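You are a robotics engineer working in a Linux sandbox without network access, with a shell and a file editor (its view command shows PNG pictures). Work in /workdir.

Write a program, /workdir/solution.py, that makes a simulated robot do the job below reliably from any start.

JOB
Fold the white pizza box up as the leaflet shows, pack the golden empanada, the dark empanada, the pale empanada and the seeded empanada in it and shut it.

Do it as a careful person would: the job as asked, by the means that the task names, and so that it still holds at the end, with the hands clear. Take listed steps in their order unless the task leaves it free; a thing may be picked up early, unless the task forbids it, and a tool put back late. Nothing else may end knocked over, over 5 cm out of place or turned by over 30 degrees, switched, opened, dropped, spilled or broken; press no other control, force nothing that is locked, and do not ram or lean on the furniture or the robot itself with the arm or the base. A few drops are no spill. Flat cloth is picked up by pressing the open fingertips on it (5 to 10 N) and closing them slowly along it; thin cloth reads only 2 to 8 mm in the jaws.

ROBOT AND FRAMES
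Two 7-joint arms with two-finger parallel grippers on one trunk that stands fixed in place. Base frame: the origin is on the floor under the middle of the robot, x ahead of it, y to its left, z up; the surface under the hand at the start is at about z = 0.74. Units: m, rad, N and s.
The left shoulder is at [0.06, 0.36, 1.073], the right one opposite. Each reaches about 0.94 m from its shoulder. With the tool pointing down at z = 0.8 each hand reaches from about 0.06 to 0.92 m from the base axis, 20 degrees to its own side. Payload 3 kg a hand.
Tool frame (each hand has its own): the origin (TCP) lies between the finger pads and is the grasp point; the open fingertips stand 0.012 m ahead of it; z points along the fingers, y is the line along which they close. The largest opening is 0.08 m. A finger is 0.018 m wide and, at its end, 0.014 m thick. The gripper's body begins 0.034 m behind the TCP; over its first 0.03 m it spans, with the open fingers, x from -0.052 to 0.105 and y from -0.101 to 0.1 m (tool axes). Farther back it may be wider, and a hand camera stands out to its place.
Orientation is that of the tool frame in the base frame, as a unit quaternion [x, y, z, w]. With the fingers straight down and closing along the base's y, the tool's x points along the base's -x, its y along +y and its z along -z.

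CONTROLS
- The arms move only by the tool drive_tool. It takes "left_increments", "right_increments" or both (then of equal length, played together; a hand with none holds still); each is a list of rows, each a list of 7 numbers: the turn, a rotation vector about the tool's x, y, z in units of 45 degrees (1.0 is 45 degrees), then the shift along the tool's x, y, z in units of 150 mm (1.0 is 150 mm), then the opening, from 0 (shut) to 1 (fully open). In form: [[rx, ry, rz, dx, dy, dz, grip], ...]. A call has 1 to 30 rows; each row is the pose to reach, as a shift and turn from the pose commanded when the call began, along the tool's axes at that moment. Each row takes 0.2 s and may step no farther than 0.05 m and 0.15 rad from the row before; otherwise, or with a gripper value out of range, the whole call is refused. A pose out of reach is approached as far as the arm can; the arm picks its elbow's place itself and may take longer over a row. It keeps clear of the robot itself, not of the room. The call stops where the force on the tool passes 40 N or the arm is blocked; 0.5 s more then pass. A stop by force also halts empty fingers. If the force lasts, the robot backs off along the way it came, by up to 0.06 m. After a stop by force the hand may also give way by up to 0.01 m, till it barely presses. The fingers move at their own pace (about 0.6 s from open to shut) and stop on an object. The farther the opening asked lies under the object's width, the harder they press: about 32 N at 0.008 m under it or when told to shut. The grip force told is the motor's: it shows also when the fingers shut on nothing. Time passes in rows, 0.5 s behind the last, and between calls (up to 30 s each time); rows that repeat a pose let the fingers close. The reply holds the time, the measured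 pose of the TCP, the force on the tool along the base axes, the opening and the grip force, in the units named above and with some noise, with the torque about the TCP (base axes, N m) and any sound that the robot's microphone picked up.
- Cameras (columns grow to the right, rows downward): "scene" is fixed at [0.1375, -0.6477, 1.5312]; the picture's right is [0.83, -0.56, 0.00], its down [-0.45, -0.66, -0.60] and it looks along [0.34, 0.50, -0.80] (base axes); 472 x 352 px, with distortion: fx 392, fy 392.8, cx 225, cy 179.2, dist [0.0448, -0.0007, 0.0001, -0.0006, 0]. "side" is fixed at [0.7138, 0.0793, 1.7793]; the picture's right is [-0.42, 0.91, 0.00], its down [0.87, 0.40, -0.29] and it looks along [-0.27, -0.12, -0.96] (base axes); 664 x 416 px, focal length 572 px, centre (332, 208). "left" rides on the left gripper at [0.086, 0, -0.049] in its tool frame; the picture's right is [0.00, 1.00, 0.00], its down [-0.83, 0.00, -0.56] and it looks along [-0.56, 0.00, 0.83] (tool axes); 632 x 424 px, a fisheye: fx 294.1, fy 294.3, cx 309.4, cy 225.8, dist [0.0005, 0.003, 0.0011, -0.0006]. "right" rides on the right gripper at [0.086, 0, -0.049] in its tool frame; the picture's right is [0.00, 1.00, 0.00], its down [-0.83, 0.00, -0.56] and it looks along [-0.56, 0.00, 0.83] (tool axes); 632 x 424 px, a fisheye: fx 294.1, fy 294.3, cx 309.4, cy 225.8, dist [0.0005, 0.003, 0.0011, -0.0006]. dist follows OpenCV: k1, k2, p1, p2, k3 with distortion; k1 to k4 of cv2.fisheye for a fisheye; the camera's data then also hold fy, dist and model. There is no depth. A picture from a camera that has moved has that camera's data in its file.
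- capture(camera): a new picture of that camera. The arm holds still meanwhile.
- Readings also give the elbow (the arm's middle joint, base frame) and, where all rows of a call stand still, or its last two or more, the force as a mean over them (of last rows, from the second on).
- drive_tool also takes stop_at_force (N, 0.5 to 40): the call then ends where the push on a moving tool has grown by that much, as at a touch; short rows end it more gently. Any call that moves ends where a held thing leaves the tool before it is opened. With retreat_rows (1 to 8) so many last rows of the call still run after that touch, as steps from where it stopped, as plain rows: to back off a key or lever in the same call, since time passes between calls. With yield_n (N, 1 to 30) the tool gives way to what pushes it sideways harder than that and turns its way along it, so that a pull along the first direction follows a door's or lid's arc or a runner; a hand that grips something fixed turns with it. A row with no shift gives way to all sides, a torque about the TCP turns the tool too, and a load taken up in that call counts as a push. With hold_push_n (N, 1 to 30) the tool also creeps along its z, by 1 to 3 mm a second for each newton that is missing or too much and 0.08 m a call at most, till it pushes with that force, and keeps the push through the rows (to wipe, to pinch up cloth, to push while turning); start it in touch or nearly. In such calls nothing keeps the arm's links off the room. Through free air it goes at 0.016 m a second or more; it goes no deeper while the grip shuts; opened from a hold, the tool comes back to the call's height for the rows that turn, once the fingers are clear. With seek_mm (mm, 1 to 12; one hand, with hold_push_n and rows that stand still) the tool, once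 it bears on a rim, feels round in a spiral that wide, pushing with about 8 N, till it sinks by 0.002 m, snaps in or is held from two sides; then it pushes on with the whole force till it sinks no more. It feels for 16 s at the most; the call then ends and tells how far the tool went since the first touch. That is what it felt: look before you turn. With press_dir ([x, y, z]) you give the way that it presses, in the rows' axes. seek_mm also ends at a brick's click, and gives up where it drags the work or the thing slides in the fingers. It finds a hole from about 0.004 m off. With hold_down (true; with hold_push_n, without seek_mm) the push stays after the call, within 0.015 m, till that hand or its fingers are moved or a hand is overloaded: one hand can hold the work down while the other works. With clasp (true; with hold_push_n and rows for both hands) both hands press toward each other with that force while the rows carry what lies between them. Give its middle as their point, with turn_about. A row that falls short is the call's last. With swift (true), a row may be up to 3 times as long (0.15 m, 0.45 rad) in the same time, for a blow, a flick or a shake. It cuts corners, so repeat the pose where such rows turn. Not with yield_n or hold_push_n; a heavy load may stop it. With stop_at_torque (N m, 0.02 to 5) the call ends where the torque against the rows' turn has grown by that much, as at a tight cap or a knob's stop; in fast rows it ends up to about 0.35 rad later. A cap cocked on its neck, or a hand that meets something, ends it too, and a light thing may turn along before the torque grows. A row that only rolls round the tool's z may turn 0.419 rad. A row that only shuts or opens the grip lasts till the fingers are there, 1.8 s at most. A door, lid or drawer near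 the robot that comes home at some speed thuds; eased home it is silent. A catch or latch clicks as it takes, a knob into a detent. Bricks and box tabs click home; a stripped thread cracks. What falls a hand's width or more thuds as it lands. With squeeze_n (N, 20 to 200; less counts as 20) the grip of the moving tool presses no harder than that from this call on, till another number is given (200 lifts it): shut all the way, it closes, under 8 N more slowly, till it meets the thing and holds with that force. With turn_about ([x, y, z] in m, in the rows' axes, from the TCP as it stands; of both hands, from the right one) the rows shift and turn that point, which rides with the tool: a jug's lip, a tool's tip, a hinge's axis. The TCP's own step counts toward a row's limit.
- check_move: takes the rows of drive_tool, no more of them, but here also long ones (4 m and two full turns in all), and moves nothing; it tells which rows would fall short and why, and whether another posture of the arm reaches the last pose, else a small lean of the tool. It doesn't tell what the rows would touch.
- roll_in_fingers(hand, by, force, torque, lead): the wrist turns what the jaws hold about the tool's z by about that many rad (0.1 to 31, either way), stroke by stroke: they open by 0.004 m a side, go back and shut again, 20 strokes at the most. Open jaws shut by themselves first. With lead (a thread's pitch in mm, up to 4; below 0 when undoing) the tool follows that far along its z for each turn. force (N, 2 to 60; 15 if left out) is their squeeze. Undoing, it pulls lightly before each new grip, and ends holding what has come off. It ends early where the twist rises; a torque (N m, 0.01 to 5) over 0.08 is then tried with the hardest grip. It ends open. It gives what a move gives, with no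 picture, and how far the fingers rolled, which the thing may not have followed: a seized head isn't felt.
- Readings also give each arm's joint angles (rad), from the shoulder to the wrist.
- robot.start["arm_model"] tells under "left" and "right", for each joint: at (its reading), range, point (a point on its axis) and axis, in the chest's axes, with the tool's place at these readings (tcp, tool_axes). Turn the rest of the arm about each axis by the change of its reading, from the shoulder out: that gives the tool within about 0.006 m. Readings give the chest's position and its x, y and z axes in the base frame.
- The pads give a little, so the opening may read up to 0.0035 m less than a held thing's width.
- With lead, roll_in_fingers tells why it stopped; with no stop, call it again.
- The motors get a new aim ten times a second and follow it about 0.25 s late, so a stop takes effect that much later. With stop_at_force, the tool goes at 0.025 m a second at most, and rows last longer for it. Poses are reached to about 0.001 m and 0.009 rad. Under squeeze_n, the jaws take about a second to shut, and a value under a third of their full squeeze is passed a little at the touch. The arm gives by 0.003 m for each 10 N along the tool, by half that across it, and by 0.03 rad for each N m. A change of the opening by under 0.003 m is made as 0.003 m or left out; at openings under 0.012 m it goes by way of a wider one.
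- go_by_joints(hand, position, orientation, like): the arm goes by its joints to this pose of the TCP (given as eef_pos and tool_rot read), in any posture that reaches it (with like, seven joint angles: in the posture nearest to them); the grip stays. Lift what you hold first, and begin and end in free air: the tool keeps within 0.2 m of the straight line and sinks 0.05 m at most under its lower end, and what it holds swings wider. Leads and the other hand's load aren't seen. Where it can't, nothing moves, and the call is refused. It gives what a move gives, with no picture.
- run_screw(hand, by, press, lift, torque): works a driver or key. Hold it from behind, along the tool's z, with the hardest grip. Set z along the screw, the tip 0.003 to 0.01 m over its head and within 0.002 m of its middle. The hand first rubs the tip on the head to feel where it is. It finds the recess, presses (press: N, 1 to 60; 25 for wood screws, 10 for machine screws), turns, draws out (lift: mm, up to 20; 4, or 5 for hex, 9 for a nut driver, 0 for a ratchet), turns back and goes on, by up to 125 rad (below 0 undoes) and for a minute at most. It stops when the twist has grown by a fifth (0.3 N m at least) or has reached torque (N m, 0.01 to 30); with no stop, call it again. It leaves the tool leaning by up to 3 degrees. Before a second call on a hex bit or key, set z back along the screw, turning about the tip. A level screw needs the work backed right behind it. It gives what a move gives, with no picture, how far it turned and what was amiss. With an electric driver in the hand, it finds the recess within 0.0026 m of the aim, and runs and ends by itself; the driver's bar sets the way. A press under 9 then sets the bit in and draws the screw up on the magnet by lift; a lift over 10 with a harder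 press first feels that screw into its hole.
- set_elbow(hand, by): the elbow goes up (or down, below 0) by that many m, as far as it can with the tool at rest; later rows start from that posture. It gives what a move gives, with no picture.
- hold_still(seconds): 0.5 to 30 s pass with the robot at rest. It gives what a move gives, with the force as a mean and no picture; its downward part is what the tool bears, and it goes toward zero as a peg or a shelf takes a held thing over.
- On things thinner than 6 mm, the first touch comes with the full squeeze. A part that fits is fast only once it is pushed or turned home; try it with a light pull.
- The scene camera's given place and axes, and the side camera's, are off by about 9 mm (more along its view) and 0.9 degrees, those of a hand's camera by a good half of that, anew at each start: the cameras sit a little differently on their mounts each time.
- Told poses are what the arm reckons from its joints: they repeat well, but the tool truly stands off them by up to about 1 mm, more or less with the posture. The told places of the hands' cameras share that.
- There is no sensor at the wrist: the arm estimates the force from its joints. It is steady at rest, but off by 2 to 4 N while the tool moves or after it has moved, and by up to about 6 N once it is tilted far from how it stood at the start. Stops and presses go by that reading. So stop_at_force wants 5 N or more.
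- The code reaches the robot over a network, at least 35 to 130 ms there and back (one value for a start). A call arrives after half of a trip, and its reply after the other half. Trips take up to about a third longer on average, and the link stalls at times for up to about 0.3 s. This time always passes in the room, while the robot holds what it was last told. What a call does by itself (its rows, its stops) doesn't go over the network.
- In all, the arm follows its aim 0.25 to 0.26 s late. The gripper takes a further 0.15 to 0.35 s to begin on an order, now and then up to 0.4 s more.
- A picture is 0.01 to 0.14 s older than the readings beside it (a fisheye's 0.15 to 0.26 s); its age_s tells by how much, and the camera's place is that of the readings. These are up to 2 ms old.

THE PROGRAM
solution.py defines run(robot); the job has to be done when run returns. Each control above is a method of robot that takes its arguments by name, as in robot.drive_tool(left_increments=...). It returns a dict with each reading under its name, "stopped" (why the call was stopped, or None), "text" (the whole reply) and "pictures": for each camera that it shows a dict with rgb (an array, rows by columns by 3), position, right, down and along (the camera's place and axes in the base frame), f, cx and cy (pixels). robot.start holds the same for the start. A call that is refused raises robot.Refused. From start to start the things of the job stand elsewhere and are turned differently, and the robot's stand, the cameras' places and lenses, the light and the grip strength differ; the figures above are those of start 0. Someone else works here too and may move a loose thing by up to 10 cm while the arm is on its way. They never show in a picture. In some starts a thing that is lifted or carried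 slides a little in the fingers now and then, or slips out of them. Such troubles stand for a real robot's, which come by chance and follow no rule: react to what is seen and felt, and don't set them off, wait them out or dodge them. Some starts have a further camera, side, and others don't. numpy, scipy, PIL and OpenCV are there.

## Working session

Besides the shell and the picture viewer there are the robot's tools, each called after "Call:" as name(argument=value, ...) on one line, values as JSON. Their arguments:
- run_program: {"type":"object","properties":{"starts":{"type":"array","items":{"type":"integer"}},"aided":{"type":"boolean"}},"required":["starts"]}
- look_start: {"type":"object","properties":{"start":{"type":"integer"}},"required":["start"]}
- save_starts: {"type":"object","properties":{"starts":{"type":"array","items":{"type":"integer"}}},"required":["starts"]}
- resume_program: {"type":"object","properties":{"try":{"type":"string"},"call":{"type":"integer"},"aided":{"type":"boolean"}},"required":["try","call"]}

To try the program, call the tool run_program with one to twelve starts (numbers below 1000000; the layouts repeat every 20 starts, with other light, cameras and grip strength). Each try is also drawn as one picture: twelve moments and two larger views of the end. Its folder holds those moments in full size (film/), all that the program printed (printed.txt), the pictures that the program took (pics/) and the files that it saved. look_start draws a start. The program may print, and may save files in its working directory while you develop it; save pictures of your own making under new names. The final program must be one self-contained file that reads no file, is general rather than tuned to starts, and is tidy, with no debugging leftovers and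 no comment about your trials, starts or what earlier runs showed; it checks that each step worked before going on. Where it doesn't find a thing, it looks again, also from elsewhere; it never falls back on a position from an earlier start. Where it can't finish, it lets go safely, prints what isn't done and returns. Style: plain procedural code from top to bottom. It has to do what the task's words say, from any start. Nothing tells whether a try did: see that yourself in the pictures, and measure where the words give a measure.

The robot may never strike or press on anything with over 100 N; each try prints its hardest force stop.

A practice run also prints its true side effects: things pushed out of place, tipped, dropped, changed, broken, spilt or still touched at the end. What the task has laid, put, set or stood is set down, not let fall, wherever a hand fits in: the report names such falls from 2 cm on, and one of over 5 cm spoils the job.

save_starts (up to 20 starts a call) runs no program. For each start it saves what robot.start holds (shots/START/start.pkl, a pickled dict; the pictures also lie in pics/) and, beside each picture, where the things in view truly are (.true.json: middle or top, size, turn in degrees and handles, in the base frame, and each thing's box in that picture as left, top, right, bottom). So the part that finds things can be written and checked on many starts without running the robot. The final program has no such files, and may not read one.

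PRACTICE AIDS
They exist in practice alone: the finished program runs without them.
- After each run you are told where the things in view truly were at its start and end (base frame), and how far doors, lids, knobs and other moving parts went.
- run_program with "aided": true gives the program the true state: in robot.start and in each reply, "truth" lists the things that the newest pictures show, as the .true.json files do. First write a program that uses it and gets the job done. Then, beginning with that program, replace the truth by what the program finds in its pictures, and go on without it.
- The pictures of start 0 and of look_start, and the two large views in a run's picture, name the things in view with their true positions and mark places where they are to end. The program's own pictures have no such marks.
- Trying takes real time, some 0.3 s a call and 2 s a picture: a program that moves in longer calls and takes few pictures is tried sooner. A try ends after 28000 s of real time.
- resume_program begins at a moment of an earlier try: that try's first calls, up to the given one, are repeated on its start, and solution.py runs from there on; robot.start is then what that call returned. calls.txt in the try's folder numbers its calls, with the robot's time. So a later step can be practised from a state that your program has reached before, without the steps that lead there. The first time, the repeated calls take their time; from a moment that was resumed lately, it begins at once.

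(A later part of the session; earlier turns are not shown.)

```bash
cd /workdir; cat src/g_fold.py src/h_lid.py
```

```text
# ---------------------------------------------------------------- holding and sliding the box

def hover(hand, point, rotation, contact=(0, 0, TIP), opening=0):
    fly(hand, on_box((point[0], point[1], max(point[2] + 0.02, 0.075)), rotation, contact, opening), ceiling())


def come_down(hand, point, rotation, contact=(0, 0, TIP)):
    move(hand, on_box(point, rotation, contact), stop_at_force=10)


def press(hand, point, rotation, contact, newtons):
    """Come down on the card and press on it with about that force."""
    come_down(hand, point + Z * 0.005, rotation, contact)
    free = force(hand)[2]
    move(hand, shifted(hand, -Z * (0.005 + 0.7 * newtons / STIFFNESS)), step=0.003)
    for _ in range(4):
        lack = newtons - (force(hand)[2] - free)
        if lack < max(0.15 * newtons, 1.5):
            return
        move(hand, shifted(hand, -Z * min(lack / STIFFNESS, 0.004)))
    raise Trouble(f'the {hand} hand feels no card under it')


def holding(hand, point, yaw, pitch, newtons, opening=0):
    """How a hand that leans out of the other's way holds the box down."""
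    return SimpleNamespace(hand=hand, point=np.array(point), rotation=posture(yaw, pitch), newtons=newtons,
                           contact=np.array([HALF_FINGER * np.sign(pitch), 0, TIP]), opening=opening)


def ease(hand):
    """Let a hand that holds the box down press less hard."""
    move(hand, shifted(hand, Z * np.clip((force(hand)[2] - 17) / STIFFNESS, 0, 0.004)))


def other(hand):
    return HANDS[hand == 'left']


def take_places(holder, point, rotation, contact=(0, 0, TIP), opening=0):
    """One hand holds the box down; the other waits over a point and sees that the box is where it was."""
    for hand in ('right', 'left'):
        if hand == holder.hand:
            hover(hand, holder.point, holder.rotation, holder.contact, holder.opening)
        else:
            hover(hand, point, rotation, contact, opening)
    press(holder.hand, holder.point, holder.rotation, holder.contact, holder.newtons)
    check_box(other(holder.hand))


def let_go():
    """Both hands come away from the box. The left one parks, and the right one too if its shoulder has wound up."""
    for hand in HANDS:
        width = S.reply[hand + '_width']
        if width > 0.002 and S.aim[hand][2] < width - 0.0015:
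            drive({hand: [(None, None, width + 0.016)]})
    for hand in sorted(HANDS, key=lambda hand: -tool(hand)[0][2]):
        rise(hand, ceiling())
    park('left', ceiling())
    first, _, third = S.reply['right_joint angles'][:3]
    if abs(first - third) > 2:
        park('right', ceiling())


def take_wall(way):
    """Grip the near wall: with the right hand, unless that would come too close to its shoulder. Returns the hand."""
    crease, lean = PANELS['near wall'].crease, turn(Y, 90 - S.angles['near wall'])
    room = min(np.linalg.norm(place[:2] + (turn(Z, place[2]) @ crease)[:2] - SHOULDER['right']) for place in way)
    hand, yaw = ('right', 90) if room > 0.32 else ('left', -90)
    if hand == 'left':
        park('right', ceiling())
    handle = crease + lean @ Z * 0.032, lean @ posture(yaw)
    hover(hand, *handle, opening=0.04)
    check_box(hand)
    come_down(hand, *handle)
    grip(hand, 0)
    if S.reply[hand + '_width'] < 0.0015:
        raise Trouble('the fingers missed the wall')
    move(hand, shifted(hand, Z * 0.001))
    return hand


def slide(way):
    """Slide the box along a way, or its first part: by a wall if one stands, else with both hands pressed on it."""
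    way = way[np.abs(way[:, 2] - way[0, 2]) < 55]
    if S.angles['near wall'] > 60:
        hands = [take_wall(way)]
    else:
        hands, twist = HANDS, 180 - (way[0, 2] + way[-1, 2]) / 2
        left, right = (turn(Z, twist) @ (s * 0.045, -s * 0.118, CARD) for s in (1, -1))
        take_places(holding('left', left, twist, 0, 6), right, posture(twist))
        press('right', right, posture(twist), Z * TIP, 6)
    grips = {hand: (to_box(S.aim[hand][0]), box_axes().T @ S.aim[hand][1]) for hand in hands}
    paths = {hand: [] for hand in hands}
    for S.box in way[1:]:
        for hand in hands:
            paths[hand].append(on_box(*grips[hand], contact=(0, 0, 0)))
    if drive(paths, step=0.003 if hands == HANDS else 0.012):
        raise Trouble('the box does not slide')


# ---------------------------------------------------------------- folding

FOLDS = {
    'near wall': (0, -90, holding('right', (-0.055, 0, CARD), 0, -40, 26)),
    'far wall': (0, 90, holding('left', (0.038, 0, CARD), 0, 20, 26)),
    'near wing': (0.215, -90, holding('right', (-0.05, 0.215, CARD), 0, -40, 26)),
    'far wing': (0.215, 90, holding('left', (0.038, 0.215, CARD), 0, 20, 26)),
    'flap': (0, 0, holding('left', (0, 0.185, CARD), -90, 22, 26))}
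FRONT_HOME = {'front': 90, 'top': 81, 'inner': 98, 'near front ear': 90, 'far front ear': 90}


def lift_edge(hand, crease, out, length, rotation, contact, newtons, angle):
    """Press a finger's back against the edge of a lying panel, slide it down to the table, and take the edge up
    along its arc. Returns the crease as felt."""
    def spot(beyond, height):
        return on_box(crease + out * (length + beyond) + Z * height, rotation, contact)

    rotation = rotation @ turn(X, 2 * np.sign(contact[1]))
    press(hand, crease + out * (length - 0.012) + Z * CARD, rotation, contact, 8)
    top = tool_point(hand, contact)[2]
    move(hand, spot(-0.012, top + 0.004), spot(0.006, top + 0.004), spot(0.006, top - 0.002), step=0.006)
    for _ in range(3):
        miss = top - 0.002 - tool_point(hand, contact)[2]
        if abs(miss) < 0.0003:
            break
        move(hand, shifted(hand, Z * miss))
    free = force(hand) @ out
    if drive({hand: [shifted(hand, -out * 0.012)], other(hand): [shifted(other(hand), out * 0.003)]}, step=0.004):
        raise Trouble('the finger is stopped short of the edge')
    for _ in range(4):
        push = force(hand) @ out - free
        if push > newtons - 1.5:
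            break
        move(hand, shifted(hand, -out * min(0.004, (newtons - push) / 1200)))
    else:
        raise Trouble('the finger finds no edge')
    felt = tool_point(hand, contact) * [1, 1, 0] - out * length
    radius = length - (to_box(tool(hand)[0]) - to_box(S.aim[hand][0])) @ out
    arc = [shifted(hand, radius * (out * (np.cos(a) - 1) + Z * np.sin(a))) for a in np.radians(np.arange(0, angle + 1, 5))]
    move(hand, shifted(hand, Z * (top - CARD - tool_point(hand, contact)[2] - push / STIFFNESS)), step=0.003)
    move(hand, *arc)
    return felt


def fold_up(name, angle):
    """Fold a wall, a wing or the flap over to that angle and hold it there, so that it springs back upright."""
    place, yaw, holder = FOLDS[name]
    hand, panel, rotation, rest = other(holder.hand), PANELS[name], posture(yaw), S.angles[name]
    out, crease = panel.out, panel.crease * [1, 1, 0] + Y * place
    length = ((panel.outline - panel.crease) @ out).max()
    back = np.array([0, FINGER, TIP])

    def on_face(degrees, opening=None):
        """The fingertip on the panel's outer face. Past upright the fingers open, which keeps the hands apart."""
        radius, (sine, cosine) = length - 0.011, (np.sin(np.radians(degrees)), np.cos(np.radians(degrees)))
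        opening = opening or min(OPEN, max(0, -2.4 * radius * cosine))
        point = crease + out * (radius * cosine + CARD / 2 * sine) + Z * (radius * sine + CARD / 2 * (1 - cosine))
        return on_box(point, rotation, back + Y * opening / 2, opening)

    def on_edge(degrees, beyond):
        sine, cosine = np.sin(np.radians(degrees)), np.cos(np.radians(degrees))
        return crease + out * (length * cosine + beyond) + Z * max(length * sine - 0.008, 0.002)

    if rest < 6:
        take_places(holder, crease + out * (length - 0.012), rotation, back)
        crease = lift_edge(hand, crease, out, length, rotation, back, 12, 65)
    else:
        take_places(holder, on_edge(min(rest, 90), 0.012), rotation, back)
        come_down(hand, on_edge(min(rest, 90), 0.012), rotation, back)
        move(hand, *(on_box(on_edge(degrees, -0.002), rotation, back) for degrees in np.arange(min(rest, 65), 66, 5)))
    move(hand, *map(on_face, np.repeat((85, *np.linspace(99, angle, 7)), 2)), step=0.006)
    wait(8)
    move(hand, *(on_face(degrees, S.aim[hand][2]) for degrees in np.arange(angle - 10, 0.6 * angle - 18, -10)))
    S.angles[name] = SPRING_BACK * angle


def fold_ear(name, angle):
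    """Take an ear by its faces and turn it about its crease; hold it there, so that it springs back square."""
    side, end, _ = name.split()
    s, e = SIDES[side], ENDS[end]
    holder = (holding('right', (0, 0.135, CARD), -90, -40, 20, OPEN) if end == 'front' else
              holding('left', (0, -0.135, CARD), -90, 25, 20, OPEN))
    hand, rest = other(holder.hand), S.angles[name]
    yaw = -90 if end == 'front' or side == 'near' else 90

    def on_ear(degrees):
        """The pads on the ear. As it turns they lean its wall inward, which the turning would else drag out."""
        lean = turn(Y, s * (90 - np.interp(degrees, (rest + 10, 90, 140), (S.angles[side + ' wall'], 92, 97))))
        swing = lean @ turn(Z, s * e * degrees)
        crease = PANELS[side + ' wall'].crease + Y * e * 0.088 + lean @ Z * 0.027
        return crease + swing @ Y * e * 0.044, swing @ posture(yaw)

    take_places(holder, *on_ear(rest), opening=0.04)
    come_down(hand, *on_ear(rest))
    grip(hand, 0.005)
    move(hand, *(on_box(*on_ear(degrees)) for degrees in np.linspace(rest, angle, 24)[1:]))
    wait(8)
    S.angles[name] = SPRING_BACK * angle
    move(hand, *(on_box(*on_ear(degrees)) for degrees in np.linspace(angle, 0.6 * angle - 5, 10)[1:]))
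    grip(hand, 0.02)


def over_front(y, z, roll, opening, touch):
    """The left hand across the front wall, with its inner finger's back or pad, or its outer finger's pad, at a point."""
    offset = {'back': -opening / 2 - FINGER, 'pad': -opening / 2, 'outer pad': opening / 2}[touch]
    return on_box((0, y, z), posture(0, 0, roll), (0, offset, TIP), opening)


def raise_front():
    """Stand the front wall up by its free end, and bend its top and the inner wall over."""
    crease, length, back = PANELS['front'].crease * [1, 1, 0], 0.106, np.array([0, -FINGER, TIP])
    if S.angles['front'] < 12:
        crease = lift_edge('left', crease, -Y, length, posture(), back, 8, 70)
        wait(3)
        move('left', *(on_box(crease + (length + 0.004) * turn(X, -degrees) @ -Y + Z * 0.0015, posture(), back)
                       for degrees in (60, 50)))
        move('left', shifted('left', Z * 0.04))
    ease('right')
    arc = []
    for degrees in (27, 35, 45, 55, 65, 75, 82, 88, 91):
        sine, cosine, overlap = np.sin(np.radians(degrees)), np.cos(np.radians(degrees)), 0.017 - degrees * 8e-5
        arc.append(over_front(-0.0916 - length * cosine - CARD / 2 * sine - overlap * 0.17 * (degrees < 80),
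                              CARD / 2 + length * sine - overlap, 10, 0.045, 'back'))
    reach('left', over_front(-0.205, 0.13, 10, 0.045, 'back'))
    move('left', over_front(-0.2, 0.035, 10, 0.045, 'back'), stop_at_force=10)
    move('left', *arc, step=0.008)
    wait(6)
    for pose in ((-0.087, 0.095, 20), (-0.076, 0.092, 30), (-0.068, 0.085, 35)):
        move('left', over_front(*pose, 0.045, 'back'), step=0.008)
    for pose in ((-0.077, 0.071, 35), (-0.076, 0.064, 30), (-0.075, 0.057, 20)):
        move('left', over_front(*pose, 0.045, 'pad'), step=0.008)


def push_front_up():
    """Stand the front wall up again where its top and the inner wall are bent over already."""
    def on_wall(degrees, beyond=0):
        return over_front(*(PANELS['front'].crease + turn(X, -degrees) @ (0, -0.04, -CARD / 2) - Y * beyond)[1:],
                          35, 0.045, 'outer pad')

    rest = S.angles['front'] - 5
    reach('left', (on_wall(rest, 0.012)[0] + Z * 0.1, *on_wall(rest)[1:]))
    move('left', on_wall(rest, 0.012), stop_at_force=10)
    move('left', *map(on_wall, np.linspace(rest, 88, 6)), step=0.008)
    move('left', over_front(-0.094, 0.036, 20, 0.03, 'outer pad'), step=0.008)


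def fold_front():
    """Raise the front wall, roll its top and the inner wall over the ears, and rock the tabs into their slots."""
    holder = holding('right', (0, 0.086, CARD), -90, -50, 24 if S.angles['front'] < 12 else 16, 0.032)
    take_places(holder, np.array((0, -0.1856, 0)), posture(), (0, -FINGER, TIP))
    if S.angles['front'] < 84:
        push_front_up() if S.angles['top'] + S.angles['inner'] > 75 else raise_front()
        S.angles.update(front=50, top=50, inner=60)
        for pose in ((-0.074, 0.05, 10, 0.036), (-0.073, 0.04, 0, 0.03), (-0.073, 0.028, 0, 0.03), (-0.073, 0.016, 0, 0.024)):
            move('left', over_front(*pose, 'pad'), step=0.008)
    else:
        reach('left', over_front(-0.103, 0.08, 0, 0.03, 'outer pad'))
        move('left', over_front(-0.103, 0.016, 0, 0.03, 'outer pad'), stop_at_force=10)
    move('right', shifted('right', Z * 0.014), shifted('right', (0, 0.035, 0.014)))
    press('right', holder.point + Y * 0.035, holder.rotation, holder.contact, 12)
    move('left', over_front(-0.094, 0.015, 0, 0.016, 'outer pad'), step=0.008)
    closed = 0
    for _ in range(9):
        for roll in (6, 0, -4, -8, 0):
            move('left', (*over_front(-0.0933, 0.0155, roll, S.reply['left_width'], 'outer pad')[:2], 0), step=0.004)
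        closed += S.reply['left_width'] < 0.0102
        if S.clicks >= 2 or closed > 2:
            break
    if not closed and S.clicks < 2:
        raise Trouble('the inner wall does not go home')
    move('left', over_front(-0.103, 0.017, 0, 0.03, 'outer pad'))
    S.angles.update(FRONT_HOME)
    for place, newtons in ((0, 12), (0.055, 22), (-0.055, 22), (0, 30)):
        rise('left', 0.07)
        reach('left', on_box((place, -0.088, 0.07), posture(), opening=0))
        press('left', np.array((place, -0.088, WALL_TOP)), posture(), Z * TIP, newtons)
        wait(1)
        if S.clicks >= 2:
            return


# ---------------------------------------------------------------- the lid

def lift_lid():
    """Take the lid by a wing and lift it, so that it stays far enough off the table for a finger."""
    def on_wing(degrees):
        return PANELS['back'].crease + turn(X, degrees) @ (-0.097, 0.168, 0.034), posture(90, -0.45 * degrees), (0, 0, 0)

    rest = S.angles['back'] + S.angles['lid']
    take_places(holding('left', (0, -0.09, WALL_TOP), -90, 20, 18), on_wing(rest)[0] + Z * 0.03, *on_wing(rest)[1:], 0.032)
    come_down('right', *on_wing(rest))
    grip('right', 0)
    if S.reply['right_width'] < 0.0015:
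        raise Trouble('the fingers missed the wing')
    move('right', *(on_box(*on_wing(degrees)) for degrees in np.linspace(rest, 64, 16)[1:]))
    wait(6)
    S.angles.update(back=19, lid=0)
    move('right', *(on_box(*on_wing(degrees)) for degrees in np.linspace(64, 38, 6)[1:]))
    grip('right', 0.032)
    move('right', shifted('right', (0, -0.03, 0.05)))


def on_lid(degrees):
    """The right hand's open fingers against the lid's outside, once back wall and lid have turned that far in all."""
    lean = np.interp(degrees, (0, 90, 160, 180), (32, 32, 30, 20))
    crease = PANELS['back'].crease + turn(X, min(degrees, 90)) @ Y * 0.0509
    if degrees < 90 - lean:
        radius, contact = 0.1745, (-HALF_FINGER, 0, -0.006)
    else:
        radius, contact = np.interp(degrees, (100, 135), (0.1565, 0.128)), (-HALF_FINGER, 0, TIP)
    if degrees > 180 - lean:
        radius, contact = radius - 2 * HALF_FINGER, (HALF_FINGER, 0, TIP)
    return crease + turn(X, degrees) @ (0, radius, -CARD / 2), posture(90, lean), contact


def sweep(first, last, **options):
    count = int(abs(last - first) / 4) + 2
    move('right', *(on_box(*on_lid(degrees)) for degrees in np.linspace(first, last, count)), **options)


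def get_under_lid(pitch):
    """Hold the box by its front wall and bring the right fingers under the lid's end. Returns where the sweep begins."""
    first = max(S.angles['back'] + S.angles['lid'] - 10, 9)
    point, rotation, contact = on_lid(first)
    outside = np.array((0, 0.36, point[2]))
    take_places(holding('left', (0, -0.09, WALL_TOP), -90, pitch, 13), outside, rotation, contact, OPEN)
    come_down('right', outside, rotation, contact)
    return first


def raise_back():
    """Stand the back wall up with the lid; let go, it sinks back part of the way."""
    first = get_under_lid(20)
    S.angles.update(back=70, lid=0)
    sweep(first, 92)
    wait(3)
    sweep(92, 22)
    S.angles.update(back=40, lid=0)
    move('right', shifted('right', Y * 0.05))


def tuck_in():
    """Turn the lid over and guide its flap in behind the front wall."""
    def guide(y, z):
        return on_box((0, y, z), posture(-90, 42), (-HALF_FINGER, 0, TIP))

    first = get_under_lid(42)
    S.angles.update(back=70, lid=20)
    sweep(first, 144)
    move('left', shifted('left', (0, -0.005, 0.01)), guide(-0.108, 0.086))
    sweep(144, 160)
    move('left', guide(-0.074, 0.086), step=0.006)
    together = np.linspace(0, 1, 5)[1:]
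    if drive({'left': [guide(-0.074 - 0.001 * share, 0.086 - 0.014 * share) for share in together],
              'right': [on_box(*on_lid(160 + 7.5 * share)) for share in together]}):
        raise Trouble('the flap does not go in')
    move('left', guide(-0.115, 0.074), guide(-0.16, 0.14))


def shut_lid():
    """Tuck the flap in, unless it is in already, and press the lid down."""
    if lid_angle() < 168:
        tuck_in()
    else:
        fly('right', on_box(*on_lid(160), OPEN), ceiling())
    sweep(167.5, 180, stop_at_force=15)
    free = force('right')[2]
    for degrees in (181.5, 183, 184.5):
        if force('right')[2] - free < 8:
            move('right', on_box(*on_lid(degrees)))
    wait(8)
    move('right', shifted('right', Z * 0.03), step=0.006)
```

```bash
cd /workdir; cat src/d_see.py; cat cl.py ce.py cf.py
```

```text
# ---------------------------------------------------------------- pictures

def take_in(hand, picture):
    gray = np.log(cv2.GaussianBlur(picture['rgb'].astype(np.float32).mean(2), (0, 0), 0.7) + 12)
    brown = np.log(cv2.GaussianBlur(picture['rgb'].astype(np.float32), (0, 0), 0.7) + 12) @ np.float32([1, 0, -1])
    return SimpleNamespace(hand=hand, rgb=picture['rgb'], gray=gray, brown=brown, position=np.array(picture['position']),
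                           axes=np.array([picture[key] for key in ('right', 'down', 'along')]).T,
                           focus=np.array([picture['f'], picture['fy']]), dist=picture['dist'],
                           centre=np.array([picture['cx'], picture['cy']]))


def snap(hand):
    wait(0.5)
    return take_in(hand, S.robot.capture(camera=hand)['pictures'][hand])


def camera(view):
    """The camera's place and axes, with the measured error of its mount."""
    mount = S.mount[view.hand]
    return view.position + view.axes @ mount[:3], view.axes @ Rotation.from_rotvec(mount[3:]).as_matrix()


def project(view, points):
    position, axes = camera(view)
    rays = (points - position) @ axes
    radius = np.hypot(rays[..., 0], rays[..., 1]) + 1e-12
    angle = np.arctan2(radius, rays[..., 2])
    bent = angle * np.polyval([*view.dist[::-1], 1], angle ** 2)
    return view.centre + view.focus * rays[..., :2] * (bent / radius)[..., None]


def in_picture(view, pixels):
    """Inside the lens's circle and clear of the hand's own fingers."""
    u, v = np.moveaxis((pixels - view.centre) / view.focus, -1, 0)
    fingers = v > np.where(np.abs(u) < 0.33, 0.55, 0.25)
    return (np.hypot(u, v) < 1.02) & ~fingers & (pixels.min(-1) > 4)


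def sample(image, pixels):
    pixels = pixels.astype(np.float32)
    flat = cv2.remap(image, pixels.reshape(len(pixels), -1, 2), None, cv2.INTER_LINEAR, borderMode=cv2.BORDER_REPLICATE)
    return flat.reshape(pixels.shape[:-1] + image.shape[2:])


def from_above(view, image, corner, size, cell, height):
    """The picture laid out on a level plane: rows run along the base's x, columns along its y."""
    rows, columns = np.mgrid[:size[0], :size[1]]
    pixels = project(view, np.dstack([corner[0] + rows * cell, corner[1] + columns * cell, rows * 0 + TABLE + height]))
    return sample(image, pixels), in_picture(view, pixels)


def hidden(points, eye, places):
    """Which points of the box's frame a panel hides from the eye."""
    rotations, shifts = places[0], places[1][:, None]
    near, far = (points - shifts) @ rotations - Z * CARD / 2, (eye - shifts) @ rotations - Z * CARD / 2
    share = near[..., 2] / (near[..., 2] - far[..., 2] + 1e-12)
    crossing = near + (far - near) * share[..., None]
    inside = (crossing @ BOUNDS[..., :3].transpose(0, 2, 1) + BOUNDS[:, None, :, 3]).max(2) < 0.001
    return (inside & (share < 1) & (share * np.linalg.norm(eye - points, axis=1) > 0.001)).any(0)


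def edges_seen(view, angles, without=()):
    """The pieces of edge that the camera sees: cut edges, brown where it looks at the cut, and creases that turn away."""
    places, eye = folded(angles), to_box(camera(view)[0])
    rotations = places[0][EDGES.panels]
    rays = np.einsum('nji,nj->ni', rotations, eye - places[1][EDGES.panels]) - EDGES.middles
    ranges = np.linalg.norm(rays, axis=1)
    facing = np.sign(np.einsum('ni,ni->n', places[0][:, :, 2], eye - places[1]) - CARD / 2)
    rims = np.cross(rays, EDGES.halves)
    rims *= (np.sign((rims * EDGES.outs).sum(1)) / np.linalg.norm(rims, axis=1))[:, None]
    cut = EDGES.panels == EDGES.beyond
    brown = cut & ((rays * EDGES.outs).sum(1) > 0.4 * ranges)
    flat = EDGES.middles + np.where(cut[:, None], Z * (facing[EDGES.panels] * ~brown)[:, None], rims) * CARD / 2
    points = on_panels(places, EDGES.panels, flat)
    keep = cut | (facing[EDGES.panels] != facing[EDGES.beyond]) & (points[:, 2] > 0.02)
    halves, outs = (np.einsum('nij,nj->ni', rotations, ways) for ways in (EDGES.halves, EDGES.outs))
    keep &= (outs[:, 2] > -0.7) & ~np.isin(EDGES.panels, [NUMBER[name] for name in without])
    keep[keep] = ~hidden(points[keep], eye, places) & in_picture(view, project(view, to_base(points[keep])))
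    return SimpleNamespace(panels=EDGES.panels[keep], flat=flat[keep], points=points[keep], halves=halves[keep],
                           outs=outs[keep], brown=brown[keep], units=np.maximum(0.3 / ranges[keep], 1))


def steps_across(view, seen, span):
    """How clearly each piece of edge shows, as a brown, fluted line or as a fall in brightness, at each offset from its place.

    Offsets count in pixels, but in millimetres or so for what is near."""
    pixels, ends, beyond = project(view, to_base(seen.points + [0 * seen.halves, seen.halves, seen.outs * 0.001]))
    along = ends - pixels
    across = along[:, ::-1] * [1, -1] / (np.linalg.norm(along, axis=1)[:, None] + 1e-9)
    across *= (np.where(((beyond - pixels) * across).sum(1) < 0, -1, 1) * seen.units)[:, None]
    offsets = np.arange(-span - 3, span + 3.1, 0.5)
    grid = (pixels[:, None, None] + along[:, None, None] * np.linspace(-1, 1, 9)[:, None, None]
            + across[:, None, None] * offsets[:, None])
    shades = sample(view.gray, grid)
    gray, cut = shades.mean(1), 0.6 * sample(view.brown, grid).mean(1) + 0.5 * np.abs(np.diff(shades, 2, 1)).mean(1)
    lines = cut[:, 6:-6] - np.maximum(cut[:, :-12], cut[:, 12:])
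    return pixels, across, offsets[6:-6], np.where(seen.brown[:, None], lines, gray[:, 4:-8] - gray[:, 8:-4])


def find_steps(view, seen, span):
    """Where each piece of edge shows in the picture, the measure of a miss across it, and how much that can be trusted."""
    pixels, across, offsets, falls = steps_across(view, seen, span)
    peaks = (falls[:, 1:-1] >= falls[:, :-2]) & (falls[:, 1:-1] > falls[:, 2:])
    merit = np.where(peaks, np.minimum(falls[:, 1:-1], 0.15), 0) / (1 + (offsets[1:-1] / span) ** 2)
    best = merit.argmax(1) + 1
    before, peak, after = (falls[np.arange(len(best)), best + k] for k in (-1, 0, 1))
    offset = offsets[best] + 0.25 * np.clip((before - after) / (before - 2 * peak + after - 1e-9), -2, 2)
    return (pixels + across * offset[:, None], across / seen.units[:, None] ** 2,
            np.clip((peak - 0.015) / 0.04, 0, 1) * (merit.max(1) > 0))


def support(view, angles, span):
    """For each piece of edge that would be seen with these crease angles, how clearly the picture has it (0 to 1)."""
    seen = edges_seen(view, angles)
    return np.clip((steps_across(view, seen, span)[3].max(1) - 0.02) / 0.05, 0, 1) if len(seen.points) else np.zeros(1)


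def fit_box(views, spans, creases=(), mounts=(), without=()):
    """Fit the box's place, the creases named and the mounts of the cameras named. Returns the share of edges that fit."""
    def apply(values):
        S.box = values[:3].copy()
        S.angles.update(zip(creases, values[3:]))
        S.mount.update(zip(mounts, values[3 + len(creases):].reshape(-1, 6).copy()))

    def misses(values):
        apply(values)
        places = folded(S.angles)
        return np.concatenate([
            ((project(view, to_base(on_panels(places, seen.panels, seen.flat))) - pixels) * across).sum(1) * trust
            for view, seen, (pixels, across, trust) in found] + [(values - first) / leeway])

    first = values = np.concatenate([S.box, [S.angles[name] for name in creases], *(S.mount[hand] for hand in mounts)])
    leeway = np.concatenate([(0.1, 0.1, 50), [12] * len(creases), np.repeat([0.01, 0.02] * len(mounts), 3)])
    for span in spans:
        found = [(view, seen, find_steps(view, seen, span))
                 for view in views for seen in [edges_seen(view, S.angles, without)] if len(seen.points)]
        if not found:
            return 0
        fit = least_squares(misses, values, loss='cauchy', f_scale=span / 6, x_scale='jac', ftol=1e-4)
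        apply(values := fit.x)
    trust = np.concatenate([steps[2] for _, _, steps in found])
    return np.mean((trust > 0.3) & (np.abs(fit.fun[:len(trust)]) < 1.2 * trust))


def search(view, points, outs, low, high, yaws, cell=0.004):
    """The place (x, y, yaw) between low and high where a shape's edges fit the picture best, bright side in."""
    margin = int(np.linalg.norm(points[:, :2], axis=1).max() / cell) + 2
    count = ((np.asarray(high) - low) / cell).astype(int) + 1
    levels, level_of = np.unique(np.round((points[:, 2] - CARD) / 0.012), return_inverse=True)
    maps = []
    for level in levels:
        gray, seen = from_above(view, view.gray, np.asarray(low) - margin * cell, 2 * (count + 2 * margin),
                                cell / 2, CARD + level * 0.012)
        slope = np.dstack(np.gradient(cv2.GaussianBlur(gray, (0, 0), 1)))
        slope *= (seen / (np.linalg.norm(slope, axis=2) + 0.012))[..., None]
        falls = np.array([cv2.blur(cv2.dilate(np.maximum(-slope @ turn(Z, way)[:2, 0], 0) ** 3, np.ones((5, 5))), (3, 3))
                          for way in range(0, 360, 15)])[:, ::2, ::2]
        maps.append(falls - falls.mean(0))
    best = -np.inf, None
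    for yaw in yaws:
        cells = np.round(points @ turn(Z, yaw)[:2].T / cell).astype(int) + margin
        ways = np.round((heading(outs.T) + yaw) / 15).astype(int) % 24
        score = sum(maps[level][way, row:row + count[0], column:column + count[1]]
                    for level, way, (row, column) in zip(level_of, ways, cells)) / len(points)
        if score.max() > best[0]:
            best = score.max(), np.array([*(low + cell * np.array(np.unravel_index(score.argmax(), score.shape))), yaw])
    return best


def along_sides(sides):
    """Points and outward directions along straight edges, each given as start, end and outward direction."""
    return (np.concatenate([np.linspace(start, end, 14)[1:-1] for start, end, _ in sides]),
            np.repeat([out for _, _, out in sides], 12, axis=0))


def find_leaflet(view):
    """The middle and the heading of the leaflet's foot; its own x runs up the slope."""
    foot, slope = Y * LEAFLET_WIDTH / 2, np.array([0.12, 0, 0.12 * LEAFLET_SLOPE])
    shape = along_sides([(-foot, foot, -X), (-foot, foot, -X), (foot, foot + slope, Y), (-foot, slope - foot, -Y)])
    return search(view, *shape, (0.5, -0.55), (0.98, 0.15), range(-40, 41, 2))


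def find_board(view):
    points, outs = along_sides(list(sides_of(BOARD)))
    return search(view, points, -outs, (0.25, -0.1), (0.85, 0.55), range(0, 180, 3))


def find_table_edge(view):
    """How far ahead the table begins: from there on the picture is grey."""
    colour, seen = from_above(view, view.rgb.astype(np.float32), (0.12, -0.7), (190, 450), 0.002, 0)
    ratio = colour / np.median(colour[160:][seen[160:]], axis=0)
    grey = (ratio.min(2) > 0.55) & (ratio.min(2) > 0.85 * ratio.max(2))
    bare = np.nonzero((grey & seen).sum(1) < 0.5 * seen.sum(1))[0]
    return 0.12 + 0.002 * (bare[-1] + 1) if len(bare) else 0.12


def beyond_rim(points):
    """How far points, given in an empanada's own frame, lie outside its outline."""
    x, y = points[..., 0], points[..., 1]
    return np.maximum((np.hypot(x / 0.0435, (y + 0.022) / 0.047) - 1) * 0.045, -0.022 - y)


def half_moon(yaw, cell):
    """An empanada's outline as a filter: its inside counts for, a band around it against."""
    beyond = beyond_rim(np.dstack(np.mgrid[-40:41, -40:41] * cell) @ turn(Z, yaw)[:2, :2])
    inside = np.clip(0.5 - beyond / cell, 0, 1)
    band = np.clip(0.5 - (beyond - 0.005) / cell, 0, 1) - inside
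    return (inside / inside.sum() - band / band.sum()).astype(np.float32)


def find_empanadas(view, middle, extent, height=0.02):
    """The empanadas within that extent of a place: where each lies (x, y, yaw), its tint and how speckled it is."""
    cell = 0.0015
    count = int(2 * (extent + 0.06) / cell)
    corner = np.asarray(middle[:2]) - count * cell / 2
    colour, seen = from_above(view, view.rgb.astype(np.float32), corner, (count, count), cell, height)
    pixels = view.rgb[40:260, 120:-120].reshape(-1, 3).astype(float)
    neutral = pixels[pixels.min(1) > np.maximum(0.76 * pixels.max(1), 0.3 * np.percentile(pixels, 90))]
    white = np.median(neutral / neutral.mean(1)[:, None], axis=0) * np.percentile(neutral.mean(1), 35)
    red, _, blue = np.moveaxis(colour / white, -1, 0)
    pastry = np.clip((red - blue - 0.5 * np.maximum(1.15 - red, 0) - 0.06) / 0.08, 0, 1)
    seen[corner[0] + cell * np.arange(count) < S.table_edge] = False
    pastry = np.where(seen, pastry, 0.5).astype(np.float32)
    yaws = np.arange(0, 360, 4)
    scores = np.array([cv2.filter2D(pastry, -1, half_moon(yaw, cell), borderType=cv2.BORDER_CONSTANT) for yaw in yaws])
    found = []
    while (score := scores.max()) > 0.5 and len(found) < 8:
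        turned, row, column = np.unravel_index(scores.argmax(), scores.shape)
        scores[:, np.hypot(*(np.mgrid[:count, :count] - np.array([row, column])[:, None, None])) < 0.04 / cell] = 0
        place = np.array([*(corner + cell * np.array([row, column])), yaws[turned]])
        if np.abs(place[:2] - middle[:2]).max() > extent:
            continue
        spot = np.dstack([*np.mgrid[-0.02:0.02:0.001, -0.014:0.01:0.001], np.full((40, 24), TABLE + height + 0.012)])
        spot = project(view, spot @ turn(Z, place[2]).T + [*place[:2], 0])
        crust, shade = np.median(sample(view.rgb, spot) / white, axis=(0, 1)), sample(view.gray, spot)
        found.append(SimpleNamespace(place=place, tint=crust[1] / crust[0], score=score,
                                     specks=np.percentile(cv2.medianBlur(shade, 5) - shade, 98)))
    return found
import pickle,sys,numpy as np
from scipy.spatial.transform import Rotation as R
np.set_printoptions(precision=3,suppress=True,linewidth=220)
C=pickle.load(open(f'/workdir/runs/{sys.argv[1]}/calls.pkl','rb')); h=sys.argv[2]; a,b=int(sys.argv[3]),int(sys.argv[4])
for c in C:
    if a<=c['n']<=b:
        r=c['r']; M=R.from_quat(r[h+'_tool_rot']).as_matrix()
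        print(c['n'],c['name'][:5],[s for s in c['stack'] if s not in('drive','move','g')][-2:],np.array(r[h+'_eef_pos']),f"yaw{np.degrees(np.arctan2(M[1,0],M[0,0]))%360:.0f}",'f',np.round(r[h+'_ft_force']).astype(int),f"w{r[h+'_width']*1000:.1f}/{r[h+'_grasp_force']:.1f}",'q',np.round(r[h+'_joint angles'],2),'e',np.round(r[h+'_elbow'],2),(c['extra'] or [''])[0][:40])
import pickle,sys,numpy as np
from scipy.spatial.transform import Rotation as R
np.set_printoptions(precision=4,suppress=True,linewidth=220)
C=pickle.load(open(f'/workdir/runs/{sys.argv[1]}/calls.pkl','rb')); name=sys.argv[2]
for a,b in zip(sys.argv[3::2],sys.argv[4::2]):
  for c in C:
    if int(a)<=c['n']<=int(b):
        r=c['r']; M=R.from_quat(r['left_tool_rot']).as_matrix(); p=np.array(r['left_eef_pos']); e=[v for k,v in c['T'].items() if name in k]
        t=f"rel{np.round((np.array(e[0]['centre'])-p)@M*1000).astype(int)} y{(e[0]['yaw']-np.degrees(np.arctan2(M[1,0],M[0,0]))+90)%180-90:.0f} t{e[0]['tilt']}" if e else ''
        print(c['n'],f"{r['time']:.1f}",[s for s in c['stack'] if s not in('drive','move','g')][-1][:6],p,np.round(r['left_ft_force']).astype(int),f"w{r['left_width']*1000:.1f}/{r['left_grasp_force']:.1f}",t,(c['extra'] or [''])[0][:20])
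  print()
exec(open('/workdir/vt.py').read())
C=pickle.load(open(f'/workdir/runs/{sys.argv[1]}/calls.pkl','rb')); a,b=int(sys.argv[2]),int(sys.argv[3]); only=sys.argv[4].split(',')
for c in C:
    if a<=c['n']<=b:
        r=c['r']; S.box=c['box']; T=c['T']; bb=truebox(T) if 'box' in T else None
        hs=' '.join(f"{h[0].upper()}{np.round(to_box(np.array(r[h + '_eef_pos']) + Rotation.from_quat(r[h + '_tool_rot']).as_matrix()[:, 2] * TIP) * 1000, 1)}f{np.round(np.array(r[h + '_ft_force']) @ box_axes()).astype(int)}w{r[h + '_width'] * 1000:.0f}" for h in HANDS)
        A={k:v for k,v in trueangles(T).items() if SHORT[k] in only}
        print(c['n'],[s for s in c['stack'] if s not in('drive','move','g')][-1][:9],fmt(A),'' if bb is None else f'b{np.round(in_box(bb)[:2] * 1000).astype(int)}{wrap(bb[2] - S.box[2]):.0f}',hs.replace('  ',' ').replace('[ ','[').replace('  ',' '),(c['extra'] or [''])[0][:30])
```

```bash
cd /workdir; ls runs | tail -30; python3 cl.py 072_start37 left 200 220; python3 cl.py 072_start37 right 205 220; python3 cf.py 072_start37 208 222 fW,fB,fF,nW
```

```text
068_start5
069_start13
069_start14
069_start15
069_start5
070_start4
071_start20
071_start21
071_start26
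071_start29
071_start31
071_start32
071_start33
071_start34
071_start35
071_start36
071_start37
071_start38
072_start21
072_start32
072_start34
072_start36
072_start37
072_start42
072_start43
072_start44
072_start45
072_start47
072_start48
072_start59
200 drive ['fly', 'reach'] [0.4  0.36 1.04] yaw180 f [-1  0  0] w19.9/0.0 q [-0.13 -0.63  0.13  2.74  0.09  1.03 -0.08] e [-0.06  0.33  1.38] 
201 hold_ ['snap', 'wait'] [0.4  0.36 1.04] yaw180 f [-1  0  0] w19.9/0.1 q [-0.13 -0.63  0.13  2.74  0.09  1.03 -0.08] e [-0.06  0.33  1.38] 
203 drive ['fly', 'reach'] [0.4  0.36 1.04] yaw180 f [-1  0  0] w19.9/0.2 q [-0.13 -0.63  0.13  2.74  0.09  1.03 -0.08] e [-0.06  0.33  1.38] 
204 hold_ ['snap', 'wait'] [0.4  0.36 1.04] yaw180 f [-1  0  0] w19.9/0.0 q [-0.13 -0.63  0.13  2.74  0.09  1.03 -0.08] e [-0.06  0.33  1.38] 
206 drive ['fly', 'reach'] [0.4  0.36 1.04] yaw180 f [ 0  1 -1] w19.9/0.1 q [-0.13 -0.63  0.13  2.74  0.09  1.02 -0.08] e [-0.06  0.33  1.38] 
207 drive ['fly', 'reach'] [ 0.517 -0.1    0.83 ] yaw92 f [-2  0 -1] w80.0/0.0 q [ 0.32  0.64  0.46  2.04  0.27  0.24 -1.13] e [0.28 0.25 1.28] 
208 drive ['press', 'come_down'] [ 0.518 -0.099  0.762] yaw92 f [-2  0  1] w80.0/0.0 q [ 0.34  0.8   0.44  1.98  0.24  0.14 -1.16] e [0.31 0.24 1.24] 
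209 drive ['take_places', 'press'] [ 0.518 -0.099  0.757] yaw92 f [-5  3 11] w80.0/0.0 q [ 0.34  0.82  0.44  1.97  0.23  0.14 -1.16] e [0.31 0.23 1.24] 
210 drive ['take_places', 'press'] [ 0.518 -0.099  0.757] yaw92 f [-7  4 18] w80.0/0.0 q [ 0.34  0.82  0.44  1.97  0.23  0.14 -1.16] e [0.31 0.23 1.24] 
211 hold_ ['snap', 'wait'] [ 0.518 -0.099  0.757] yaw92 f [-7  4 17] w80.0/0.1 q [ 0.34  0.82  0.44  1.97  0.23  0.14 -1.16] e [0.31 0.23 1.24] 
213 drive ['fold_ear', 'come_down'] [ 0.518 -0.099  0.757] yaw92 f [-7  4 18] w80.0/0.1 q [ 0.34  0.82  0.44  1.97  0.23  0.14 -1.16] e [0.31 0.23 1.24] 
214 drive ['fold_ear', 'grip'] [ 0.518 -0.099  0.757] yaw92 f [-7  4 18] w80.0/0.1 q [ 0.34  0.82  0.44  1.97  0.23  0.14 -1.16] e [0.31 0.23 1.24] 
215 drive ['action', 'fold_ear'] [ 0.518 -0.1    0.758] yaw91 f [-1 -1  2] w80.0/0.1 q [ 0.33  0.82  0.44  1.97  0.23  0.14 -1.16] e [0.31 0.23 1.24] stopped in row 23 (left hand): the force
216 drive ['let_go', 'rise'] [ 0.52  -0.106  0.766] yaw90 f [  1 -10  14] w80.0/0.1 q [ 0.34  0.81  0.45  1.97  0.22  0.13 -1.18] e [0.31 0.23 1.24] 
217 drive ['let_go', 'rise'] [ 0.518 -0.1    0.855] yaw91 f [-2  2  0] w80.0/0.1 q [ 0.29  0.59  0.49  2.05  0.24  0.29 -1.1 ] e [0.27 0.26 1.3 ] stopped in row 4 (right hand): the held 
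218 drive ['let_go', 'rise'] [ 0.517 -0.099  0.88 ] yaw92 f [-1  0 -2] w80.0/0.1 q [ 0.27  0.53  0.5   2.06  0.25  0.32 -1.09] e [0.26 0.26 1.31] 
219 drive ['fly', 'reach'] [0.4  0.36 1.04] yaw180 f [ 0 -1  0] w80.0/0.1 q [-0.13 -0.63  0.13  2.75  0.09  1.03 -0.08] e [-0.06  0.33  1.38] 
220 go_by ['let_go', 'park'] [0.4  0.36 1.04] yaw180 f [ 0 -1  0] w80.0/0.1 q [-0.13 -0.63  0.13  2.75  0.09  1.02 -0.08] e [-0.06  0.33  1.38] 
206 drive ['fly', 'reach'] [ 0.64  -0.357  0.828] yaw286 f [ 1  0 -2] w39.8/0.1 q [-0.49  0.56  0.5   2.05 -0.42  0.69 -1.55] e [ 0.28 -0.43  1.3 ] 
207 drive ['fly', 'reach'] [ 0.64  -0.357  0.827] yaw286 f [0 0 1] w39.8/0.0 q [-0.49  0.56  0.5   2.05 -0.42  0.69 -1.55] e [ 0.28 -0.43  1.3 ] 
208 drive ['press', 'come_down'] [ 0.64  -0.358  0.827] yaw286 f [1 0 1] w39.8/0.1 q [-0.49  0.56  0.5   2.05 -0.42  0.69 -1.55] e [ 0.28 -0.43  1.3 ] 
209 drive ['take_places', 'press'] [ 0.64  -0.357  0.827] yaw286 f [1 0 1] w39.8/0.2 q [-0.49  0.56  0.5   2.05 -0.42  0.69 -1.55] e [ 0.28 -0.43  1.3 ] 
210 drive ['take_places', 'press'] [ 0.64  -0.357  0.828] yaw286 f [1 0 1] w39.8/0.2 q [-0.49  0.56  0.5   2.05 -0.42  0.69 -1.55] e [ 0.28 -0.43  1.3 ] 
211 hold_ ['snap', 'wait'] [ 0.64  -0.357  0.828] yaw286 f [1 0 1] w39.8/0.1 q [-0.49  0.56  0.5   2.05 -0.42  0.69 -1.55] e [ 0.28 -0.43  1.3 ] 
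213 drive ['fold_ear', 'come_down'] [ 0.64  -0.358  0.781] yaw286 f [0 0 2] w39.8/0.0 q [-0.45  0.66  0.44  2.02 -0.48  0.62 -1.52] e [ 0.3  -0.44  1.28] 
214 drive ['fold_ear', 'grip'] [ 0.64  -0.358  0.781] yaw286 f [0 0 2] w5.6/0.0 q [-0.45  0.66  0.44  2.02 -0.48  0.62 -1.52] e [ 0.3  -0.44  1.28] 
215 drive ['action', 'fold_ear'] [ 0.599 -0.279  0.776] yaw122 f [ 1 -1  0] w6.0/0.5 q [ 0.34  0.53 -0.15  2.28  0.18  0.23  1.05] e [ 0.28 -0.3   1.31] stopped in row 23 (left hand): the force
216 drive ['let_go', 'rise'] [ 0.595 -0.273  0.874] yaw122 f [ -4  11 -14] w10.3/19.6 q [ 0.43  0.28 -0.25  2.32  0.08  0.46  1.12] e [ 0.22 -0.31  1.36] 
217 drive ['let_go', 'rise'] [ 0.598 -0.278  0.879] yaw122 f [ 0 -1 -2] w4.5/0.7 q [ 0.42  0.27 -0.26  2.33  0.08  0.44  1.12] e [ 0.22 -0.31  1.36] stopped in row 4 (right hand): the held 
218 drive ['let_go', 'rise'] [ 0.598 -0.279  0.879] yaw122 f [ 2  0 -1] w4.5/0.4 q [ 0.42  0.27 -0.26  2.33  0.08  0.44  1.12] e [ 0.22 -0.31  1.36] 
219 drive ['fly', 'reach'] [ 0.598 -0.278  0.879] yaw122 f [ 3 -1 -3] w4.5/1.3 q [ 0.42  0.27 -0.26  2.33  0.08  0.44  1.12] e [ 0.22 -0.31  1.36] 
220 go_by ['let_go', 'park'] [ 0.598 -0.278  0.879] yaw122 f [ 3 -1 -3] w4.5/0.7 q [ 0.42  0.27 -0.26  2.33  0.08  0.44  1.12] e [ 0.22 -0.31  1.36] 
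208 come_down nW86 fW87 fF82 fB-14 b[0 1]0 L[-0.7 -126.8 11.5]f[2 0 1]w80 R[-113.8 130.7 75.2]f[-1 0 1]w40 
209 press nW86 fW87 fF82 fB-14 b[0 1]0 L[-0.5 -126.8 6.6]f[5 -3 11]w80 R[-113.7 130.6 75.4]f[-1 0 1]w40 
210 press nW86 fW87 fF82 fB-14 b[0 1]0 L[-0.5 -126.8 6.5]f[7 -4 18]w80 R[-113.5 130.5 75.5]f[-1 0 1]w40 
211 wait nW86 fW87 fF82 fB-14 b[0 1]0 L[-0.6 -126.8 6.5]f[7 -4 17]w80 R[-113.5 130.6 75.5]f[-1 0 1]w40 
213 come_down fW87 fF82 fB-14 b[0 1]0 L[-0.6 -126.8 6.5]f[7 -4 18]w80 R[-113.6 130.9 28.6]f[0 0 2]w40 
214 grip fW87 fF82 fB-14 b[0 1]0 L[-0.6 -126.8 6.5]f[7 -4 18]w80 R[-113.3 130.8 29. ]f[1 0 2]w6 
215 fold_ear nW86 fW88 fF82 fB148 b[1 2]-0 L[-0.7 -125.9 6.9]f[1 1 2]w80 R[-77. 50.5 24.1]f[-1 1 0]w6 stopped in row 23 (left hand):
216 rise nW86 fW80 fF82 fB142 b[2 8]-4 L[-2.6 -119.9 15.7]f[-1 10 14]w80 R[-72.7 45.2 122. ]f[3 -11 -14]w10 
217 rise nW86 fW76 fF82 fB133 b[-37 -12]-12 L[-0.9 -126. 103.6]f[2 -2 0]w80 R[-76.5 50.3 127.5]f[0 1 -2]w4 stopped in row 4 (right hand):
218 rise nW86 fW76 fF82 fB133 b[-37 -12]-12 L[-0.3 -126.9 129. ]f[1 -1 -2]w80 R[-76.5 50.6 127.4]f[-2 0 -1]w4 
219 reach nW86 fW75 fF82 fB132 b[-38 -13]-13 L[102.1 -594.3 288. ]f[0 1 0]w80 R[-76.3 50.1 127.5]f[-3 1 -3]w4 
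220 park nW86 fW75 fF82 fB132 b[-39 -13]-13 L[102.1 -594.2 287.9]f[0 1 0]w80 R[-76.3 50.2 127.4]f[-3 1 -3]w4 
221 reach nW86 fW74 fF82 fB80 b[-50 -12]-13 L[102. -594.2 287.9]f[1 0 -1]w80 R[-56.6 59.7 231.3]f[-1 1 -2]w80 
222 wait nW86 fW74 fF82 fB80 b[-50 -12]-13 L[102. -594.2 287.9]f[1 0 -1]w80 R[-56.6 59.7 231.2]f[-1 1 -2]w80 
```

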